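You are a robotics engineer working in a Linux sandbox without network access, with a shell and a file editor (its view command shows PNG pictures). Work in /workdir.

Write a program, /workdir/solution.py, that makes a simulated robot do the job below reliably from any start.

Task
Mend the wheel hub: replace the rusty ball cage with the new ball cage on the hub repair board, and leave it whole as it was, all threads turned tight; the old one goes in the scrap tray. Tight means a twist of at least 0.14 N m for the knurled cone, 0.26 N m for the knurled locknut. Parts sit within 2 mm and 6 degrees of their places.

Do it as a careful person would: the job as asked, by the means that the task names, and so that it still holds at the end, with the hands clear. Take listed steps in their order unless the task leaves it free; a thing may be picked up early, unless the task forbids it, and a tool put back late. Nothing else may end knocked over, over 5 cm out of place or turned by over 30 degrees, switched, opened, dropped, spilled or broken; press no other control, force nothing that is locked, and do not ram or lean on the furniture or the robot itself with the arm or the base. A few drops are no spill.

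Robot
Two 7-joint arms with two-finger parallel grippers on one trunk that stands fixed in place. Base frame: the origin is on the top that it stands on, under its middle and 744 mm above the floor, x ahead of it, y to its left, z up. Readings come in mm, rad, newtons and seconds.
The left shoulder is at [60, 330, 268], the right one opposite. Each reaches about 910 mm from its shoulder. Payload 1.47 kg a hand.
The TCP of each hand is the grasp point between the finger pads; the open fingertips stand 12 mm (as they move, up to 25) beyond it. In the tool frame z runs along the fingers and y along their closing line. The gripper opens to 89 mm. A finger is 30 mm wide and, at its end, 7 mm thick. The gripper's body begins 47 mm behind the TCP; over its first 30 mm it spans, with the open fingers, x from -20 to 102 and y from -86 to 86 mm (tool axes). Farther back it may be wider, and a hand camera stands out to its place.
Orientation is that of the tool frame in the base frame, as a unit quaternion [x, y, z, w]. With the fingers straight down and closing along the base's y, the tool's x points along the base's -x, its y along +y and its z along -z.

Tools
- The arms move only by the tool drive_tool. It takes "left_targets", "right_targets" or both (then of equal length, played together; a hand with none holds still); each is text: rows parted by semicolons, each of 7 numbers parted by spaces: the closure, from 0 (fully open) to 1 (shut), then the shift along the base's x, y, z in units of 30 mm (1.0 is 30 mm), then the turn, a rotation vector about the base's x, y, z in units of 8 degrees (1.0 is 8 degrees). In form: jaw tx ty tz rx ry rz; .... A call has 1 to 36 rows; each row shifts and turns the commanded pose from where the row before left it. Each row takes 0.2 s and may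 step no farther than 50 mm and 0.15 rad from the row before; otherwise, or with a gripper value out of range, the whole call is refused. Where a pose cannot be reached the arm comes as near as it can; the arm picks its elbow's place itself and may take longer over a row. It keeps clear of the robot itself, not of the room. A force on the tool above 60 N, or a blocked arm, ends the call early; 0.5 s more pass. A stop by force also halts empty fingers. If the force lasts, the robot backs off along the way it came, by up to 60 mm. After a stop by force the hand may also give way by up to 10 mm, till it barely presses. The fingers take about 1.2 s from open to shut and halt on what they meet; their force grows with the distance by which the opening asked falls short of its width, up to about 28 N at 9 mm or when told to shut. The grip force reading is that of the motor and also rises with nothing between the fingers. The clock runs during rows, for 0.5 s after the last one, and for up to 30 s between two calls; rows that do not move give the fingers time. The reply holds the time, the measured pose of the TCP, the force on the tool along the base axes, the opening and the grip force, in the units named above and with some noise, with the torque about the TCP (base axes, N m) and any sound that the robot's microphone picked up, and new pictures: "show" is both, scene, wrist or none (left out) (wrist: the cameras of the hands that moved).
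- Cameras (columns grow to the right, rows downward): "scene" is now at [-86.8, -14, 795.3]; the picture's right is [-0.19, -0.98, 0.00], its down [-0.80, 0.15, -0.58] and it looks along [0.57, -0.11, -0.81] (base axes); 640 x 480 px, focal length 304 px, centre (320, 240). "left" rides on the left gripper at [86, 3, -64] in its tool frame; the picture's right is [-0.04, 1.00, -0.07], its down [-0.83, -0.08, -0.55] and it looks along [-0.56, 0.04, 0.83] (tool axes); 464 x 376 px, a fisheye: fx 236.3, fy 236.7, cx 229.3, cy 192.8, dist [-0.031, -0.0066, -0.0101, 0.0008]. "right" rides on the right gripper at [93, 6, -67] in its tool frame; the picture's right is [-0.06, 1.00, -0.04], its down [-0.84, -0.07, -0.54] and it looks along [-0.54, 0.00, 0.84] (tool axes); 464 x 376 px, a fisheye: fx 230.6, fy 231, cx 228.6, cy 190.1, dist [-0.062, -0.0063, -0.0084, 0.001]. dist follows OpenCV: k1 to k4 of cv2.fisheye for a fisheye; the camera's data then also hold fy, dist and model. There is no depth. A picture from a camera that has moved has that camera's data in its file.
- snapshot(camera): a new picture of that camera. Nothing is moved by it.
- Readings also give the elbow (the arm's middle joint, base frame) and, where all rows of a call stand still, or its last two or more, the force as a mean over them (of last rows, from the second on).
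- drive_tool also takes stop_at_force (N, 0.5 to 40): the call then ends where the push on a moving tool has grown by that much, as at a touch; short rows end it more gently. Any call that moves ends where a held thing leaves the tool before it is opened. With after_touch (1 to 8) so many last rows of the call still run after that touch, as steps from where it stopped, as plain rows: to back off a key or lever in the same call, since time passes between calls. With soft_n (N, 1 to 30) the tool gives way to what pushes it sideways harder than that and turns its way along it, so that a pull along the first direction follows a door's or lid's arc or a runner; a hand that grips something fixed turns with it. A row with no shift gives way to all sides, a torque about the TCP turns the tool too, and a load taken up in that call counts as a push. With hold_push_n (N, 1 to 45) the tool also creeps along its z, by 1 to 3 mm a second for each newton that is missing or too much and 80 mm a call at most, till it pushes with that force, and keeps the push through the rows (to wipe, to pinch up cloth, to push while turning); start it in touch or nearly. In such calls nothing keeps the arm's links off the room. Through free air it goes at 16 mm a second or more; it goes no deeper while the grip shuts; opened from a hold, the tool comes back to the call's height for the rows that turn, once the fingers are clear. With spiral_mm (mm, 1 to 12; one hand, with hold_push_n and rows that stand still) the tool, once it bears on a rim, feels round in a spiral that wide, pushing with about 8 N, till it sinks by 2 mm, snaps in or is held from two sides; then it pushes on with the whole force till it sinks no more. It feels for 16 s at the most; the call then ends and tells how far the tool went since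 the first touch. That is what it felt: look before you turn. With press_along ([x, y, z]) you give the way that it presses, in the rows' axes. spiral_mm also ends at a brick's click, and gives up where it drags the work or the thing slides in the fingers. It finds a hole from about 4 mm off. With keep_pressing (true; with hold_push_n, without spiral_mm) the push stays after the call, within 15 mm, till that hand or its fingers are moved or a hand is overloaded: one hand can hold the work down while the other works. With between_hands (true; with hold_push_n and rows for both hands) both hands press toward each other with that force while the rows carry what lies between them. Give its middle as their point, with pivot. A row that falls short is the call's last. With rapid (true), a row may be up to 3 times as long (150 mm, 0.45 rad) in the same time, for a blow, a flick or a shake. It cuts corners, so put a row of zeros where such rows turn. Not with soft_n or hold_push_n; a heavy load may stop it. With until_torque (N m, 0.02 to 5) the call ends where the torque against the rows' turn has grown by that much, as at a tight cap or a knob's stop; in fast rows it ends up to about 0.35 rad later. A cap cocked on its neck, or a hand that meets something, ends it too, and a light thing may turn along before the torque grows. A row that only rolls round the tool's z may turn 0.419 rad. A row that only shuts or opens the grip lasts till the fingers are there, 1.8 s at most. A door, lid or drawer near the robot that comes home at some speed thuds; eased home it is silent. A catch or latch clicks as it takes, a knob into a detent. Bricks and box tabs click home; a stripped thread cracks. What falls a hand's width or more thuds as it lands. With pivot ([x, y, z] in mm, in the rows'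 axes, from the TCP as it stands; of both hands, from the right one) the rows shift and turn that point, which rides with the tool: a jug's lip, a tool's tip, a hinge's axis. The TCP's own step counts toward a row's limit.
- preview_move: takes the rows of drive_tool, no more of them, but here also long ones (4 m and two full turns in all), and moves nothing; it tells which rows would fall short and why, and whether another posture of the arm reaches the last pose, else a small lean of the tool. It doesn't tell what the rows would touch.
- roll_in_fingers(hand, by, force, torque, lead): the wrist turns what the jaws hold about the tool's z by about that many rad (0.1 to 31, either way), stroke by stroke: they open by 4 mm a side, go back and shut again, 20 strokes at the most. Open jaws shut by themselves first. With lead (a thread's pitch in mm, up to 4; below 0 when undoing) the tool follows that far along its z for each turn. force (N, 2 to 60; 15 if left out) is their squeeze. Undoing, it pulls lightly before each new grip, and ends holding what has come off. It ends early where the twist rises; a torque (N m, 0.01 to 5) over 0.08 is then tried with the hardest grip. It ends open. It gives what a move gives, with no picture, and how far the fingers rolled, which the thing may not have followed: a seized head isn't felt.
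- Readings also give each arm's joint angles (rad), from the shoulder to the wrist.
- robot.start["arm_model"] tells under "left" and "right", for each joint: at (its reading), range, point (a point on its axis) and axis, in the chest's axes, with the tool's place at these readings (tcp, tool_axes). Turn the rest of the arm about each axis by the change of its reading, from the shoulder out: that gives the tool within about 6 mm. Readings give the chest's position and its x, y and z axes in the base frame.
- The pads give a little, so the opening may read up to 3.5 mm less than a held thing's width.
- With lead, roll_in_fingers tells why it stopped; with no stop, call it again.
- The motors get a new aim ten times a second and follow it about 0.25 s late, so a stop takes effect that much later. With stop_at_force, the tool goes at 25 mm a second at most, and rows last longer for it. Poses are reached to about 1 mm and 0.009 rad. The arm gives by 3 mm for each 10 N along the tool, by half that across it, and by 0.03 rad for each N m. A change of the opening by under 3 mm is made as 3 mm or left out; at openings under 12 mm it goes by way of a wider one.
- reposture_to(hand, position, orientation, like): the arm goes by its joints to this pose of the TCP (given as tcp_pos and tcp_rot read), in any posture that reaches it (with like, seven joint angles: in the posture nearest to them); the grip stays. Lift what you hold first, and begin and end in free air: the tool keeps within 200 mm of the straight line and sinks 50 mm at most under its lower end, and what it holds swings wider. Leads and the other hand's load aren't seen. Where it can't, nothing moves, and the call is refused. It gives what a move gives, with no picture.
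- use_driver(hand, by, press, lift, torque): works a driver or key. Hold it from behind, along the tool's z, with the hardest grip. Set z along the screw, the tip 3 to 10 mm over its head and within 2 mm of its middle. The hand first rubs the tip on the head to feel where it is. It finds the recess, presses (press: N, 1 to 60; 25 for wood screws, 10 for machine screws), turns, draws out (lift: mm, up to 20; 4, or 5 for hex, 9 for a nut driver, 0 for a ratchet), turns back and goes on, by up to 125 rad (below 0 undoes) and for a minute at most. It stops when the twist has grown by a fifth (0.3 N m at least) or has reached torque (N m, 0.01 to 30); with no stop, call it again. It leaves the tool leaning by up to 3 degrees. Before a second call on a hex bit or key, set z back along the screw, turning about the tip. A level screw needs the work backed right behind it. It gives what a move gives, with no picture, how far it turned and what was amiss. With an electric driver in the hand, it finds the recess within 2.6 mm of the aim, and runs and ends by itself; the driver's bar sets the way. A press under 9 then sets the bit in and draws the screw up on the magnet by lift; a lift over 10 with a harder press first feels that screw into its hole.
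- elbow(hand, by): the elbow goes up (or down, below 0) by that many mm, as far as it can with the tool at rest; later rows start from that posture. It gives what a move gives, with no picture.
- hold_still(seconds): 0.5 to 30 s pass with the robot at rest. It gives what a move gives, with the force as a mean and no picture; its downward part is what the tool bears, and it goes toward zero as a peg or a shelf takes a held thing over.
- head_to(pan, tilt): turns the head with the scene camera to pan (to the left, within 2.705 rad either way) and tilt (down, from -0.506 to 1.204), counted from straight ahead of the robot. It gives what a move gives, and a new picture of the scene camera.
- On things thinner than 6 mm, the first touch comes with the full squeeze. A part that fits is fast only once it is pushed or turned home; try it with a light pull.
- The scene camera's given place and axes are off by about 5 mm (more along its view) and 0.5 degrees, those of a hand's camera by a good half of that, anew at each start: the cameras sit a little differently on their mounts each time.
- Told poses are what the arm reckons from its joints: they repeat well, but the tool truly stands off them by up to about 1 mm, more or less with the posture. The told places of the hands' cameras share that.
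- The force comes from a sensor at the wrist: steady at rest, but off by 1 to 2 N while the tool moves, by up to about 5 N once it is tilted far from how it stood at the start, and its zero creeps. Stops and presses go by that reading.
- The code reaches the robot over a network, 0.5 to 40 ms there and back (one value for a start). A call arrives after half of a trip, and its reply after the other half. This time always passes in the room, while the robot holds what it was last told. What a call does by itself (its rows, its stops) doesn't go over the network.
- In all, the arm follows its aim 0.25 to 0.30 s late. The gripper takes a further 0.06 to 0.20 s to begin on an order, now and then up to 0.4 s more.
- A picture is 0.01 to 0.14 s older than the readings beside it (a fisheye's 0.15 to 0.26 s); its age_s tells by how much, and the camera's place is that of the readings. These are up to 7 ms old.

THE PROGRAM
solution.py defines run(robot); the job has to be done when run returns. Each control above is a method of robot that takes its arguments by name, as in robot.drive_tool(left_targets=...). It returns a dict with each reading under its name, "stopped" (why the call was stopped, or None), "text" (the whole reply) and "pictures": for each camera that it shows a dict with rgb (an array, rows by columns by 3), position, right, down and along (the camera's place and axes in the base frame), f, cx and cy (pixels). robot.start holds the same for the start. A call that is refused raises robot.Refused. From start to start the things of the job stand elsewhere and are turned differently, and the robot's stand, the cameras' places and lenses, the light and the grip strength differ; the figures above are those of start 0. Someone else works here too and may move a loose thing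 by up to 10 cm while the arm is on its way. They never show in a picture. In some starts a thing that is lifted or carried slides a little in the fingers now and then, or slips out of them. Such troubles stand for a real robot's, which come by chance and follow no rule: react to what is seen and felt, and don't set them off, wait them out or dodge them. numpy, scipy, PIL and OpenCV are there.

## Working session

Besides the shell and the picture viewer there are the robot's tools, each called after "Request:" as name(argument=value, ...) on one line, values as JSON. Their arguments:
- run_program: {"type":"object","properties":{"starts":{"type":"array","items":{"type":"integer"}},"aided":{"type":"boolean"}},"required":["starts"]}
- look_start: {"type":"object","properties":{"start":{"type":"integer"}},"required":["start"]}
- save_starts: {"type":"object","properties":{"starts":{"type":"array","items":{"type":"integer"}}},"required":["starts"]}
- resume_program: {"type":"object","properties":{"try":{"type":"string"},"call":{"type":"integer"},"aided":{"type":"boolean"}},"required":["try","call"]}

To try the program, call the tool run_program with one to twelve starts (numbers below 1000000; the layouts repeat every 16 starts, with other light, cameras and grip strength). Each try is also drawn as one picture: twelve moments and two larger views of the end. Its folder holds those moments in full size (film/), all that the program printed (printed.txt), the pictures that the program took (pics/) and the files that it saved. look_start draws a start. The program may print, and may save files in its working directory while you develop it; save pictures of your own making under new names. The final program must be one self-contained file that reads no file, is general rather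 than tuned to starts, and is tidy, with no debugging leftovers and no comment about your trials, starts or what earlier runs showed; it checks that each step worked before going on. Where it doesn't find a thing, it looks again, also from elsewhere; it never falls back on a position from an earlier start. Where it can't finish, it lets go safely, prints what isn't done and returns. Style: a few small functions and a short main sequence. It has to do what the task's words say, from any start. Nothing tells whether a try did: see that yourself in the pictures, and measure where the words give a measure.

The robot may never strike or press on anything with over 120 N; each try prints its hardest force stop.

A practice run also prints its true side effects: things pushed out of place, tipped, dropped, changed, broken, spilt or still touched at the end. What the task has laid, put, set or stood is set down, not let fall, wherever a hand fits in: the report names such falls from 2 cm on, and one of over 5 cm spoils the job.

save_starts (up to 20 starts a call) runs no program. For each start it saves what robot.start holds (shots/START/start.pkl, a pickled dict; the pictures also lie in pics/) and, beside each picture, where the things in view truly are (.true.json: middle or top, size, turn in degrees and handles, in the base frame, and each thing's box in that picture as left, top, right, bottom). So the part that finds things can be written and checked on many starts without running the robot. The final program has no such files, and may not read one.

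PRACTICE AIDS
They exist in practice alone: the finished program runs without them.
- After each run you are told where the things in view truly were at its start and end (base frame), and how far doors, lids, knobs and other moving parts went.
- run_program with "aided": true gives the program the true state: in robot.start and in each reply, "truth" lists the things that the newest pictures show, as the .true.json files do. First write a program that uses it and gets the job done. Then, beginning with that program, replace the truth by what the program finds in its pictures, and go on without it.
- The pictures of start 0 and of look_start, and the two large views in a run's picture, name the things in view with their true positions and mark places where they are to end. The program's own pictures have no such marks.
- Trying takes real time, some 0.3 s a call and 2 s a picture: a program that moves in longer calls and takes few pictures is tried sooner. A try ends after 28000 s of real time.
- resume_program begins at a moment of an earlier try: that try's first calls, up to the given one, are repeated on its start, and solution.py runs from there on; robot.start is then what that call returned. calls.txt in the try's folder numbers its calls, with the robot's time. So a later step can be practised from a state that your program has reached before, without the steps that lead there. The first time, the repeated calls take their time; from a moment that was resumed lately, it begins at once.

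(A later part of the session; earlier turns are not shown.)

```bash
cd /workdir; R=$(ls -d runs/006*); grep -v -E "tray|locknut|cone|spacer|shell" $R/log.txt | cut -c1-220 | sed 's/lower>move/low/'; ls $R/*left.pkl
```

```text
1 PIC right hub>look
    TRUE ball cage 558 -239 25 yaw 0.0 tilt 0
    TRUE rusty ball cage 330 -211 129 yaw 34.0 tilt 0
    TRUE axle stand 330 -211 87 yaw 34.0 tilt 0
2 282s move LEFT 496.3,-27.1,448.3 R58.3,-0.2,0 F0.1,0.4,-0.5 T-0.01 g88.8/0.1  
3 284s move LEFT 499.1,-36.6,440.9 R66.4,0.2,-0.3 F-0.1,0.5,0 T-0.01 g88.8/0.1  
4 284s move LEFT 496.5,-39.8,436.7 R68.2,-0.4,0.3 F-0.1,-0.1,-0.2 T-0.01 g88.8/0.2  
5 285s move LEFT 483.9,-62.5,391 R83.5,-4,4.4 F-0.2,0.1,0.1 T-0.01 g88.8/0  
# [ 0.74  0.75  0.05  0.45 -0.04  2.05 -0.93] [234.  168.1 447. ]
# soft
6 286s jaws 330.7,-211.2,208.8 R-179.8,-0.1,-0.2 F-0.5,-0.4,0 T-0.01 g29.6/0  
7 288s move 330,-210.6,159.3 R-179.9,-0.1,-0.1 F-0.2,0,0.5 T0 g29.6/0  
8 290s low 330.9,-210.5,155.8 R179.7,-0,-0.1 F-0.3,-0.3,0.7 T0 g29.6/0 saf=3.0 stopped in row 6: TOUCH
9 290s  330.8,-210.5,155.8 R179.7,-0,-0.2 F0,-0.4,0.4 T0 g29.6/0  
10 PIC left look
11 292s jaws 330.9,-210.5,156 R179.7,-0,-0.1 F-0.1,-0.5,0.8 T0 g26.9/0.1  
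    TRUE rusty ball cage 330 -210 129 yaw 34.0 tilt 0
12 293s jaws 330.8,-210.5,156.4 R179.7,-0,-0.1 F-0.2,-0.3,1.5 T0.01 g24/0.5  
    TRUE rusty ball cage 330 -211 129 yaw 33.0 tilt 0
13 PIC left look
14 294s move 329.3,-210.8,169.8 R-179.8,0,-0.2 F-0.2,-0.1,0.1 T0 g23.7/0.2 saf=10 
15 295s  329.3,-210.9,169.6 R-179.8,0,-0.1 F0.1,0,0 T0 g23.7/0  
16 PIC left look
17 PIC right look
18 298s low 329.8,-210.7,156.4 R-179.8,-0.1,0.3 F-0.2,-0.2,0.5 T0 g23.7/0.2 saf=3.0 stopped in row 12: TOUCH
19 299s jaws 329.8,-210.7,156.4 R-179.8,-0.1,0.3 F-0.2,-0.3,0.2 T0 g30.7/0  
20 300s move 330.2,-211.3,199.7 R179.7,-0,-0.2 F0.1,-0.2,-0.2 T0 g30.7/0.1  
21 PIC right hub>look
# push8
22 302s jaws 330.3,-211.2,199.7 R179.7,-0,-0.1 F0.1,-0.3,-0.1 T-0.01 g30.7/0  
23 303s move 329.8,-211.5,159.8 R179.7,0.3,-0 F-0.4,-0.3,0.2 T0 g30.7/0.1  
24 305s low 330.1,-211.1,155.8 R-179.8,0.2,0 F-0.3,-0.6,1.2 T0 g30.7/0 saf=3.0 stopped in row 6: TOUCH
    TRUE rusty ball cage 331 -211 129 yaw 34.0 tilt 1
25 306s  330.1,-211.1,155.8 R-179.8,0.3,0 F0,-0.5,0.9 T0.01 g30.7/0  
26 PIC left look
27 307s  331.2,-210.4,155.1 R-179.8,0.6,-0.5 F-1.1,0.9,7.8 T0 g31.2/1.3 hold_push_n=8 keep_pressing=True 
    TRUE rusty ball cage 331 -209 129 yaw 34.0 tilt 2
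28 309s  332.7,-210.9,158.4 R-179.8,0.5,-0.2 F2.5,-1.3,7.8 T0 g9.1/27.9 hold_push_n=8 
    TRUE rusty ball cage 330 -211 129 yaw 36.0 tilt 0
29 PIC left look
30 312s jaws 332.7,-211,158.3 R-179.8,0.5,-0.2 F0,-0.1,0.2 T-0.01 g31.2/0.1  
31 313s move 329.7,-211.8,197.5 R179.7,0,0.2 F0,-0.4,0.2 T-0.01 g31.2/0  
32 PIC right hub>look
# push20
33 314s jaws 329.5,-211.5,197 R179.7,-0.1,0.2 F0,-0.2,0 T0 g31.2/0.1  
34 315s move 330,-211.1,157.9 R-179.8,-0.2,-0.2 F-0.5,0,0.2 T0 g31.2/0  
35 316s low 330.2,-210.9,155.2 R-179.8,-0.1,-0.2 F-0.1,-0.3,0.5 T0 g31.2/0.1 saf=3.0 stopped in row 5: TOUCH
36 317s  330.1,-210.9,155.2 R-179.8,-0.1,-0.2 F0,-0.3,0.2 T0 g31.2/0  
37 PIC left look
38 320s  332.8,-209.5,154.5 R179.8,0.7,-0.2 F-2.3,-1.2,18.7 T0.02 g33.3/4.1 hold_push_n=20 keep_pressing=True 
    TRUE rusty ball cage 332 -209 129 yaw 37.0 tilt 1
39 322s  333.2,-209.3,156.3 R179.7,0.5,-0.3 F-4.3,-2.4,21.2 T0 g23.7/26.9 hold_push_n=20 
40 PIC left look
41 323s move 332.7,-210.6,158.3 R179.7,0.2,0.1 F-2.5,-5.1,3.9 T-0.01 g9.1/19.6 saf=10 stopped in row 2: the held thing left the tool; the commanded pose is now the measured one
    TRUE rusty ball cage 330 -211 129 yaw 37.0 tilt 0
42 324s  332.7,-210.6,158.3 R179.7,0.2,0.1 F-2.4,-5.3,3.4 T-0.01 g9.1/27.6  
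43 PIC left look
44 PIC right look
45 325s low 332.7,-210.6,158.3 R179.7,0.2,0.2 F-0.5,-3.9,2 T0.01 g9.1/28.5 saf=3.0 stopped in row 3: TOUCH
    TRUE ball cage 558 -238 25 yaw 0.0 tilt 0
46 326s jaws 332.7,-210.6,158.3 R179.7,0.2,0.1 F-0.2,-0.1,0.5 T-0.01 g31.2/0  
    TRUE rusty ball cage 330 -210 129 yaw 37.0 tilt 0
47 328s move 330.2,-209.1,199 R-179.9,0.5,-0.5 F-0.3,-0.3,-0.1 T0 g31.2/0.1  
48 PIC right hub>look
# lean
49 329s jaws 330.3,-209.1,199.3 R-179.9,0.3,-0.3 F-0.2,-0.3,0 T0 g31.2/0  
50 330s move 330.7,-210.6,160.1 R-179.9,-0.1,-0.5 F0.1,0.1,0.2 T0.01 g31.2/0.1  
51 332s low 331.4,-210.6,155.7 R-179.9,0,-0.2 F-0.2,-0.2,0.5 T0 g31.2/0 saf=3.0 stopped in row 6: TOUCH
52 333s  330.5,-210.4,155.5 R-179.9,0,-0.2 F0.1,-0.2,0.4 T0 g31.2/0.2  
53 PIC left look
54 334s jaws 330.6,-210.4,155.9 R-179.9,0,-0.2 F0.1,-0.2,1.4 T0 g25.9/0.6  
55 336s jaws 331.2,-210.2,158 R-179.9,0.2,-0.2 F-0.1,0,0.9 T0 g22.7/0  stopped in row 3: the held thing left the tool; the commanded pose is now the measured one
    TRUE rusty ball cage 331 -208 129 yaw 35.0 tilt 1
56 PIC left look
57 337s move 329.9,-210.1,172.5 R-179.8,0.2,-0.2 F-0.3,-0.3,0.3 T-0.01 g22.7/0.1 saf=10 
    TRUE rusty ball cage 331 -210 129 yaw 35.0 tilt 0
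58 338s  330,-210.1,172.5 R-179.8,0.2,-0.2 F-0.1,-0.4,0.3 T-0.01 g22.7/0  
59 PIC left look
60 PIC right look
61 341s low 330.5,-210,157.3 R-179.9,0.1,0.3 F0,-0.3,0.9 T0 g22.7/0.1 saf=3.0 stopped in row 13: TOUCH
62 343s jaws 329.5,-209.8,157.2 R-179.9,0.1,0.3 F0,-0.4,0.4 T0 g30.7/0.1  
63 344s move 328.8,-211.2,200.2 R179.7,0.2,-0.2 F-0.1,-0.4,0.2 T0 g30.7/0.1  
64 PIC right hub>look
runs/006_start3/p010_left.pkl
runs/006_start3/p013_left.pkl
runs/006_start3/p016_left.pkl
runs/006_start3/p026_left.pkl
runs/006_start3/p029_left.pkl
runs/006_start3/p037_left.pkl
runs/006_start3/p040_left.pkl
runs/006_start3/p043_left.pkl
runs/006_start3/p053_left.pkl
runs/006_start3/p056_left.pkl
runs/006_start3/p059_left.pkl
```

```bash
cd /workdir; ls; ls dev runs; cat dev/arm.py; cat dev/wrap.py; cat dev/exp.py
```

```text
dev
pics
runs
shots
solution.py
start0
dev:
arm.py
base.py
cam.py
exp.py
geo.py
holes.py
holes2.py
mont.py
wrap.py

runs:
002_start0
003_start0
004_start1
004_start10
004_start12
004_start13
004_start15
004_start2
004_start3
004_start4
004_start5
004_start6
004_start7
004_start8
005_start3
005_start8
006_start3
import numpy as np
import cv2
from scipy.spatial.transform import Rotation as Rot

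UP = np.array([0.0, 0.0, 1.0])
STROKE = 89.0

def facing(yaw, lean=0.0):
    return Rot.from_euler('ZY', [yaw, -lean], degrees=True) * Rot.from_quat([0, 1, 0, 0])

def reach(gap):
    return np.sqrt(55.0 ** 2 - ((gap - 17) / 2) ** 2) - 30.1

class Arm:
    def __init__(self, robot, side):
        self.robot, self.side, self.reply = robot, side, robot.start
        self.sync()
    def read(self, name): return np.array(self.reply[self.side + '_' + name], float)
    pos = property(lambda self: self.read('tcp_pos'))
    rot = property(lambda self: Rot.from_quat(self.read('tcp_rot')))
    gap = property(lambda self: float(self.read('finger_gap')))
    def sync(self):
        self.aim, self.aim_rot = self.pos, self.rot
        self.opening = 0.0 if self.read('grip_force') > 8 else min(self.gap, STROKE)
    def call(self, name, **args):
        self.reply = getattr(self.robot, name)(hand=self.side, **args)
        self.sync()
        return self.reply['stopped']
    def play(self, rows, **options):
        for i in range(0, len(rows), 36):
            text = '; '.join(' '.join('%.5f' % v for v in (1 - self.opening / STROKE, *r)) for r in rows[i:i + 36])
            self.reply = self.robot.drive_tool(**{self.side + '_targets': text}, **options)
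            if self.reply['stopped']:
                break
        return self.reply['stopped']
    def move(self, pos, rot=None, gap=None, step=40.0, rest=0, **options):
        rot = self.aim_rot if rot is None else rot
        self.opening = self.opening if gap is None else gap
        shift, turn = pos - self.aim, (rot * self.aim_rot.inv()).as_rotvec()
        n = int(max(np.linalg.norm(shift) / step, np.linalg.norm(turn) / 0.145)) + 1
        stopped = self.play([np.r_[shift / 30, np.degrees(turn) / 8] / n] * n + [np.zeros(6)] * rest, **options)
        if stopped or np.linalg.norm(self.pos - pos) > 6:
            self.aim, self.aim_rot = self.pos, self.rot
        else:
            self.aim = pos + 0.4 * (self.pos - pos)
            self.aim_rot = Rot.from_rotvec(0.4 * (self.rot * rot.inv()).as_rotvec()) * rot
        return stopped
    def jaws(self, gap):
        self.opening = gap
        self.play([np.zeros(6)] * 3)
    def lower(self, pos, rot, force=3.0, step=1.5):
        return self.move(pos, rot, step=step, stop_at_force=force)
    def look(self):
        return self.robot.snapshot(camera=self.side)['pictures'][self.side]


# ---- practice logging ----
import pickle as _pk, traceback as _tb, builtins as _bi
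np.set_printoptions(suppress=True, precision=2, linewidth=250)
_inner = run
_log = open('log.txt', 'w')
_state = {'n': 0, 'seen': set(), 'last': {}, 'k': 0}
def note(*a):
    _bi.print('#', *a, file=_log, flush=True)
def print(*a):
    note('PRINT', *a); _bi.print(*a)
class _Spy:
    def __init__(s, r): s._r = r; s.start = r.start; s.Refused = r.Refused
    def __getattr__(s, name):
        f = getattr(s._r, name)
        def g(**kw):
            fr = [x.name for x in _tb.extract_stack()[:-1] if x.filename.endswith('solution.py') or x.filename == _tb.extract_stack()[-1].filename]
            who = '>'.join(x for x in fr if x not in ('run', 'play', 'call', '<listcomp>', '<module>'))[-44:]
            try: r = f(**kw)
            except s._r.Refused as e:
                note('REFUSED', who, name, str(e)[:200]); raise
            _state['n'] += 1; n = _state['n']
            opts = {k: (round(v, 2) if isinstance(v, float) else v) for k, v in kw.items() if not k.endswith('targets') and k not in ('hand', 'position', 'orientation', 'like', 'camera')}
            if 'time' in r:
                _state['last'] = {k: v for k, v in r.items() if k not in ('pictures', 'truth', 'text')}
                h = 'left' if 'left_targets' in kw or kw.get('hand') == 'left' else 'right'
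                e = (Rot.from_quat(r[h + '_tcp_rot']) * Rot.from_quat([0, 1, 0, 0])).as_euler('ZYX', degrees=True)
                ex = [l for l in r['text'].split('\n') if not l.startswith(('left', 'right', 'chest', 'head', 'time', 'stops so'))]
                ex = ' | '.join(ex).replace('the force on the tool changed by as much as was asked; the commanded pose now lies on the row\'s line, as far along as the tool got', 'TOUCH').replace('stopped: stopped in ', '').replace(' (right hand)', '')
                fm = lambda v: ','.join('%g' % x for x in v)
                _bi.print(n, '%.0fs' % r['time'], who, *([name] if name != 'drive_tool' else []), *(['LEFT'] if h == 'left' else []), fm(r[h + '_tcp_pos']), 'R' + fm(np.round(e, 1)), 'F' + fm(r[h + '_contact_force']), 'T%g' % r[h + '_torque'][2], 'g%g/%g' % (r[h + '_finger_gap'], r[h + '_grip_force']), ' '.join('%s=%s' % kv for kv in opts.items()).replace('stop_at_force', 'saf'), ex, file=_log, flush=True)
            for cam, p in (r.get('pictures') or {}).items():
                q = dict(p); q['rgb'] = cv2.imencode('.png', p['rgb'])[1]
                _pk.dump({'pic': q, 'state': _state['last'], 'truth': r.get('truth'), 'who': who}, open('p%03d_%s.pkl' % (n, cam), 'wb'))
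                _bi.print(n, 'PIC', cam, who, file=_log, flush=True)
            for t in r.get('truth') or []:
                if any(w in t['name'] for w in ('cage', 'shell', 'knurled', 'axle', 'tray')) and 'centre' in t:
                    key = (t['name'], tuple(t['centre']), t.get('yaw'), t.get('tilt'))
                    if key not in _state['seen']:
                        _state['seen'].add(key); _bi.print('    TRUE', t['name'], *['%g' % v for v in t['centre']], 'yaw', t.get('yaw'), 'tilt', t.get('tilt'), file=_log, flush=True)
            if r.get('truth'): _state['truth'] = r['truth']
            return r
        return g
def run(robot):
    try: _inner(_Spy(robot))
    except Exception:
        print(_tb.format_exc()[-900:])

def run(robot):
    L, A = Arm(robot, 'left'), Arm(robot, 'right')
    W = facing(180)
    def hub():
        A.look()
        t = [t for t in _state['truth'] if t['name'] == 'axle stand'][0]
        return np.array([*t['centre'][:2], 0.0])
    h = hub()
    L.move(np.array([560, -150, 450.]), facing(90)); L.move(np.array([560, -200, 330.]), facing(180))
    L.move(h + [100, 0, 260], facing(180, 35));  L.move(h + [90, 0, 125], facing(180, 35), rest=3)
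    note(L.read('joint angles'), L.read('elbow'))
    for mode in ('soft', 'push8', 'push20', 'lean'):
        note(mode)
        A.jaws(31)
        A.move(h + 160 * UP, W, step=15)
        A.lower(h + 152 * UP, W); A.play([np.zeros(6)] * 2); L.look()
        if mode == 'soft':
            A.jaws(27.8); A.jaws(24.6)
        elif mode == 'lean':
            A.jaws(26.5); A.jaws(23)
        else:
            A.play([np.zeros(6)] * 6, hold_push_n=int(mode[4:]), keep_pressing=True)
            A.opening = 0
            A.play([np.zeros(6)] * 6, hold_push_n=int(mode[4:]))
        L.look()
        if A.gap > 15:
            A.move(h + 170 * UP, W, step=3, stop_at_force=10); A.play([np.zeros(6)] * 2); L.look(); A.look()
            A.lower(h + 152 * UP, W)
        A.jaws(31)
        A.move(h + 200 * UP, W, step=15)
        h = hub()
```

```bash
cd /workdir; cat dev/cam.py dev/mont.py dev/holes.py dev/holes2.py; ls runs/005_start3 runs/006_start3; cat runs/005_start3/calls.txt | head -150
```

```text
import numpy as np, cv2, pickle, json, glob
from scipy.spatial.transform import Rotation as Rot
np.set_printoptions(suppress=True, precision=2, linewidth=200)
def project(pic, P):
    P = np.asarray(P, float)
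    q = (P - pic['position']) @ np.array([pic['right'], pic['down'], pic['along']]).T
    if pic.get('model') == 'fisheye':
        r = np.hypot(q[..., 0], q[..., 1]) + 1e-9
        t = np.arctan2(r, q[..., 2]); k = pic['dist']
        s = t * (1 + k[0] * t**2 + k[1] * t**4 + k[2] * t**6 + k[3] * t**8) / r
    else: s = 1 / q[..., 2]
    return np.stack([pic['cx'] + pic['f'] * s * q[..., 0], pic['cy'] + pic.get('fy', pic['f']) * s * q[..., 1]], -1)
def sample(pic, P):
    uv = project(pic, P).astype(np.float32)
    return cv2.remap(pic['rgb'], uv[..., 0], uv[..., 1], cv2.INTER_CUBIC)
def load(f):
    d = pickle.load(open(f, 'rb')); return list(d['pictures'].values())[0], d
def pic(run, n, cam='right'):
    d = pickle.load(open(glob.glob(f'/workdir/runs/{run}/p{n:03d}_{cam}.pkl')[0], 'rb'))
    p = d['pic']; p['rgb'] = cv2.imdecode(p['rgb'], 1); p['state'] = d['state']; p['truth'] = d['truth']; p['who'] = d['who']
    return p
import sys, pickle, numpy as np, cv2
def load(f):
    if f.endswith('.pkl'):
        d = pickle.load(open(f, 'rb'))
        if 'pic' in d: return cv2.imdecode(d['pic']['rgb'], 1)[:, :, ::-1]
        return list(d['pictures'].values())[0]['rgb'][:, :, ::-1]
    return cv2.imread(f)
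def mont(ims, cols, out):
    h = max(i.shape[0] for i in ims); w = max(i.shape[1] for i in ims)
    rows = -(-len(ims) // cols)
    M = np.zeros((rows * h, cols * w, 3), np.uint8)
    for k, i in enumerate(ims):
        M[(k // cols) * h:(k // cols) * h + i.shape[0], (k % cols) * w:(k % cols) * w + i.shape[1]] = i
    cv2.imwrite(out, M)
if __name__ == '__main__':
    out, cols, sc = sys.argv[1], int(sys.argv[2]), float(sys.argv[3])
    ims = []
    for f in sys.argv[4:]:
        box = None
        if ':' in f:
            f, b = f.split(':'); box = list(map(int, b.split(',')))
        i = load(f)
        if box: i = i[box[1]:box[3], box[0]:box[2]]
        ims.append(cv2.resize(np.ascontiguousarray(i), None, fx=sc, fy=sc, interpolation=cv2.INTER_CUBIC))
    mont(ims, cols, out)
import sys; sys.path.insert(0,'dev')
from cam import *
from scipy.optimize import least_squares
from scipy.ndimage import map_coordinates
import time
def ring(c, r, phase, n=16):
    a = phase + np.arange(n) * 2*np.pi/n
    return np.asarray(c) + np.stack([r*np.cos(a), r*np.sin(a), 0*a], -1)
def dots(pic):
    g = np.log(pic['rgb'].astype(np.float32).mean(2) + 10)
    g = cv2.GaussianBlur(g,(0,0),1.2)
    xx=cv2.Sobel(g,-1,2,0,ksize=1); yy=cv2.Sobel(g,-1,0,2,ksize=1); xy=cv2.Sobel(g,-1,1,1,ksize=3)/4
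    return np.maximum(0,(xx+yy)/2-np.hypot((xx-yy)/2,xy))
def at(im, uv):
    return map_coordinates(im,[uv[...,1],uv[...,0]],order=1)
def search(pic, c, span, radii):
    D=dots(pic); st=0.5; n=int((span+28)/st)
    g=np.arange(-n,n+1)*st; X,Y=np.meshgrid(g,g)
    flat=np.sqrt(at(D,project(pic,c+np.stack([X,Y,0*X],-1))))
    m=int(span/st); best=(-1,)
    for r in radii:
        for ph in np.arange(16)*np.pi/8/16:
            o=np.rint(ring([0,0,0],r,ph)[:,:2]/st).astype(int)+n
            S=sum(flat[j-m:j+m+1,i-m:i+m+1] for i,j in o)
            j,i=np.unravel_index(S.argmax(),S.shape)
            if S[j,i]>best[0]: best=(S[j,i],c+[(i-m)*st,(j-m)*st,0],r,ph)
    uv=project(pic,ring(*best[1:])); out=[]
    for u,v in np.rint(uv).astype(int):
        w=D[v-1:v+2,u-1:u+2]; j,i=np.unravel_index(w.argmax(),w.shape); u+=i-1; v+=j-1
        w=D[v-2:v+3,u-2:u+3]; pk=w[2,2]
        w=np.maximum(0,w-0.35*pk)+1e-9
        out.append([u+(w.sum(0)@np.arange(-2,3))/w.sum(), v+(w.sum(1)@np.arange(-2,3))/w.sum(),pk])
    out=np.array(out); ok=(out[:,2]>0.4*np.sort(out[:,2])[-4])&(np.linalg.norm(out[:,:2]-uv,axis=1)<1.2)
    return best,out[ok,:2]
def fixed(pic,c):
    A=np.array([pic['right'],pic['down'],pic['along']])
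    B=Rot.from_rotvec(c[3:6]).as_matrix()@A
    k=1+c[6] if len(c)>6 else 1
    return dict(pic,position=pic['position']+c[:3]@A,right=B[0],down=B[1],along=B[2],f=pic['f']*k,fy=pic['fy']*k)
if __name__=='__main__':
  for s in [1,2,3,4,5,6,7,8,10,12,15]:
    V=[load(f'runs/004_start{s}/{n}.pkl') for n in ('h90','h180','h270','hh')]
    st=[t for t in V[0][1]['truth'] if t['name']=='axle stand'][0]; k=(st['size'][2]+st['foot_top_z'][1]-st['foot_top_z'][0])/2/152
    z0=(st['foot_top_z'][0]+st['centre'][2]-76*k+st['foot_top_z'][1]-152*k)/3
    obs=[]
    for p,d in V:
        b,uv=search(p,np.array([*st['centre'][:2],z0+112*k]),8,np.arange(20,26,.4))
        b2,uv2=search(p,np.array([*st['centre'][:2],z0+57*k]),8,np.arange(20,26,.4))
        obs.append((p,b,uv,b2,uv2))
    def res(x,prior=1):
        r=[]
        for p,b,uv,b2,uv2 in obs:
            q=fixed(p,x[7:])
            for z,ph,u in((x[2],x[4],uv),(x[5],x[6],uv2)):
                m=project(q,ring([x[0],x[1],z],x[3],ph)); e=u[:,None]-m[None]
                r.append(e[np.arange(len(u)),np.linalg.norm(e,axis=2).argmin(1)].ravel())
        r=np.concatenate(r)
        return np.r_[r/0.2,x[7:10]/3,x[10:13]/0.007,x[13]/.01] if prior else r
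    x0=np.r_[st['centre'][:2],z0+112*k,obs[1][1][2],obs[1][1][3],z0+57*k,obs[1][3][3],np.zeros(7)]
    f=least_squares(res,x0,loss='soft_l1',x_scale=[1,1,1,1,.05,1,.05,1,1,1,.01,.01,.01,.01]); x=f.x
    e=res(x,0)
    print(s,'k %.3f'%k,'dxy',x[:2]-st['centre'][:2],'h',np.array([x[2]-z0,x[5]-z0,x[2]-x[5],x[3]])/k,'ph',(np.degrees(x[[4,6]])-st['yaw']+5)%22.5-5,'cam',x[7:10],np.degrees(x[10:13]),'%.3f'%x[13],'rms %.2f'%(1.48*np.median(abs(e))),[(len(o[2]),len(o[4])) for o in obs])
import sys; sys.path.insert(0,'dev')
from holes import *
FP=float(sys.argv[1]); O=[]
for s in [1,2,3,4,5,6,7,8,10,12,15]:
    V=[load(f'runs/004_start{s}/{n}.pkl') for n in ('h90','h180','h270','hh')]
    st=[t for t in V[0][1]['truth'] if t['name']=='axle stand'][0]; k=(st['size'][2]+st['foot_top_z'][1]-st['foot_top_z'][0])/2/152
    z0=(st['foot_top_z'][0]+st['centre'][2]-76*k+st['foot_top_z'][1]-152*k)/3
    obs=[]
    for p,d in V:
        b,uv=search(p,np.array([*st['centre'][:2],z0+113.8*k]),8,np.arange(20,26,.4))
        b2,uv2=search(p,np.array([*st['centre'][:2],z0+55.8*k]),8,np.arange(20,26,.4))
        obs.append((p,b,uv,b2,uv2))
    def res(x,prior=1):
        r=[]
        for p,b,uv,b2,uv2 in obs:
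            q=fixed(p,x[7:])
            for z,rad,u,bb in((x[2],x[3],uv,b),(x[5],x[6],uv2,b2)):
                ph=np.radians(st['yaw']); ph=ph+(bb[3]-ph+np.pi/16)%(np.pi/8)-np.pi/16
                idx=np.linalg.norm(u[:,None]-project(p,ring(bb[1],bb[2],ph))[None],axis=2).argmin(1)
                r.append(u-project(q,ring([x[0],x[1],z],rad,x[4]))[idx])
        if prior==2: return np.array([np.median(a,0) for a in r])
        r=np.concatenate(r).ravel()
        return np.r_[r/0.2/np.sqrt(1+abs(r)/0.3),x[7:10]/2,x[10:13]/0.005,x[13]/FP] if prior else r
    x0=np.r_[st['centre'][:2],z0+113.8*k,22.4*k,np.radians(st['yaw']),z0+55.8*k,22.4*k,np.zeros(7)]
    f=least_squares(res,x0,method='lm'); x=f.x
    e=res(x,0); h=np.array([x[2]-z0,x[5]-z0,x[2]-x[5],x[3],x[6]])/k; O.append(h)
    print(s,'dxy',x[:2]-st['centre'][:2],'h',h,'cam',x[7:10],np.degrees(x[10:13]),'%.3f'%x[13],'rms %.2f'%(1.48*np.median(abs(e))),'maxoff %.2f'%abs(res(x,2)).max())
print(np.mean(O,0),np.std(O,0))
runs/005_start3:
calls.txt
film
film.png
log.txt
p005_right.pkl
p007_right.pkl
p009_right.pkl
p011_right.pkl
p021_right.pkl
p025_right.pkl
p027_right.pkl
p029_right.pkl
p032_right.pkl
p035_right.pkl
p037_right.pkl
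p039_right.pkl
p043_right.pkl
p045_right.pkl
p049_right.pkl
p053_right.pkl
p056_right.pkl
p059_right.pkl
p061_right.pkl
p063_right.pkl
p067_right.pkl
p069_right.pkl
p073_right.pkl
p077_right.pkl
p080_right.pkl
p083_right.pkl
p085_right.pkl
p087_right.pkl
p091_right.pkl
p093_right.pkl
p097_right.pkl
p101_right.pkl
p104_right.pkl
p107_right.pkl
p109_right.pkl
p114_right.pkl
p118_right.pkl
p121_right.pkl
p124_right.pkl
p126_right.pkl
p128_right.pkl
p132_right.pkl
p134_right.pkl
p137_right.pkl
p139_right.pkl
p141_right.pkl
p143_right.pkl
pics
printed.txt
solution.py

runs/006_start3:
calls.txt
film
film.png
log.txt
p001_right.pkl
p010_left.pkl
p013_left.pkl
p016_left.pkl
p017_right.pkl
p021_right.pkl
p026_left.pkl
p029_left.pkl
p032_right.pkl
p037_left.pkl
p040_left.pkl
p043_left.pkl
p044_right.pkl
p048_right.pkl
p053_left.pkl
p056_left.pkl
p059_left.pkl
p060_right.pkl
p064_right.pkl
pics
printed.txt
solution.py
1 0.9 s drive_tool
2 2.8 s drive_tool
3 6.3 s reposture_to
4 9.6 s drive_tool
5 9.6 s snapshot
6 13.0 s drive_tool
7 13.0 s snapshot
8 16.3 s drive_tool
9 16.3 s snapshot
10 19.7 s drive_tool
11 19.7 s snapshot
12 21.8 s drive_tool
13 23.3 s drive_tool
14 25.6 s drive_tool
15 27.9 s drive_tool
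16 29.4 s drive_tool
17 31.7 s drive_tool
18 32.5 s drive_tool
19 34.2 s drive_tool
20 35.5 s drive_tool
21 35.5 s snapshot
22 36.5 s drive_tool
23 37.8 s drive_tool
24 111.4 s roll_in_fingers
25 111.4 s snapshot
26 175.3 s roll_in_fingers
27 175.3 s snapshot
28 193.4 s roll_in_fingers
29 193.4 s snapshot
30 195.0 s drive_tool
31 196.3 s drive_tool
32 196.3 s snapshot
33 199.0 s drive_tool
34 204.0 s drive_tool
35 204.0 s snapshot
36 205.9 s drive_tool
37 205.9 s snapshot
38 207.9 s drive_tool
39 207.9 s snapshot
40 208.6 s drive_tool
41 210.3 s drive_tool
42 211.9 s drive_tool
43 211.9 s snapshot
44 213.2 s drive_tool
45 213.2 s snapshot
46 214.6 s drive_tool
47 216.3 s drive_tool
48 218.2 s drive_tool
49 218.2 s snapshot
50 219.4 s drive_tool
51 220.4 s drive_tool
52 222.1 s drive_tool
53 222.1 s snapshot
54 223.4 s drive_tool
55 224.4 s drive_tool
56 224.5 s snapshot
57 225.6 s drive_tool
58 227.3 s drive_tool
59 227.3 s snapshot
60 229.3 s drive_tool
61 229.3 s snapshot
62 231.2 s drive_tool
63 231.2 s snapshot
64 231.9 s drive_tool
65 234.1 s drive_tool
66 235.8 s drive_tool
67 235.8 s snapshot
68 237.2 s drive_tool
69 237.2 s snapshot
70 238.5 s drive_tool
71 240.2 s drive_tool
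72 242.0 s drive_tool
73 242.0 s snapshot
74 243.1 s drive_tool
75 244.4 s drive_tool
76 254.0 s roll_in_fingers
77 254.0 s snapshot
78 257.0 s drive_tool
79 258.3 s drive_tool
80 258.3 s snapshot
81 261.0 s drive_tool
82 265.8 s drive_tool
83 265.8 s snapshot
84 267.7 s drive_tool
85 267.7 s snapshot
86 269.6 s drive_tool
87 269.6 s snapshot
88 270.4 s drive_tool
89 272.3 s drive_tool
90 273.8 s drive_tool
91 273.8 s snapshot
92 275.2 s drive_tool
93 275.2 s snapshot
94 276.7 s drive_tool
95 278.4 s drive_tool
96 280.3 s drive_tool
97 280.3 s snapshot
98 281.7 s drive_tool
99 283.4 s drive_tool
100 285.1 s drive_tool
101 285.1 s snapshot
102 286.4 s drive_tool
103 288.1 s drive_tool
104 288.1 s snapshot
105 289.0 s drive_tool
106 290.5 s drive_tool
107 290.5 s snapshot
108 292.3 s drive_tool
109 292.3 s snapshot
110 294.1 s drive_tool
111 294.8 s drive_tool
112 296.5 s drive_tool
113 297.8 s drive_tool
114 297.8 s snapshot
115 299.4 s drive_tool
116 300.7 s drive_tool
117 302.4 s drive_tool
118 302.4 s snapshot
119 309.0 s drive_tool
120 310.3 s drive_tool
121 310.3 s snapshot
122 311.2 s drive_tool
123 312.8 s drive_tool
124 312.8 s snapshot
125 314.9 s drive_tool
126 314.9 s snapshot
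127 316.9 s drive_tool
128 316.9 s snapshot
129 317.6 s drive_tool
130 319.0 s drive_tool
131 320.5 s drive_tool
132 320.6 s snapshot
133 321.9 s drive_tool
134 321.9 s snapshot
135 323.0 s drive_tool
136 325.2 s drive_tool
137 325.2 s snapshot
138 326.7 s drive_tool
139 326.7 s snapshot
140 328.2 s drive_tool
141 328.3 s snapshot
142 329.8 s drive_tool
143 329.8 s snapshot
```

```bash
cd /workdir; python dev/mont.py /tmp/a.png 3 1.4 runs/005_start3/p005_right.pkl runs/005_start3/p007_right.pkl runs/005_start3/p011_right.pkl runs/005_start3/p093_right.pkl runs/005_start3/p097_right.pkl runs/005_start3/p134_right.pkl; cat shots/0/*.true.json | head -c 5000; ls shots/0 shots/0/*
```

```text
shots/0/start.pkl

shots/0:
pics
start.pkl

shots/0/pics:
000_left.json
000_left.png
000_left.true.json
000_right.json
000_right.png
000_right.true.json
000_scene.json
000_scene.png
000_scene.true.jsoncat: 'shots/0/*.true.json': No such file or directory
```

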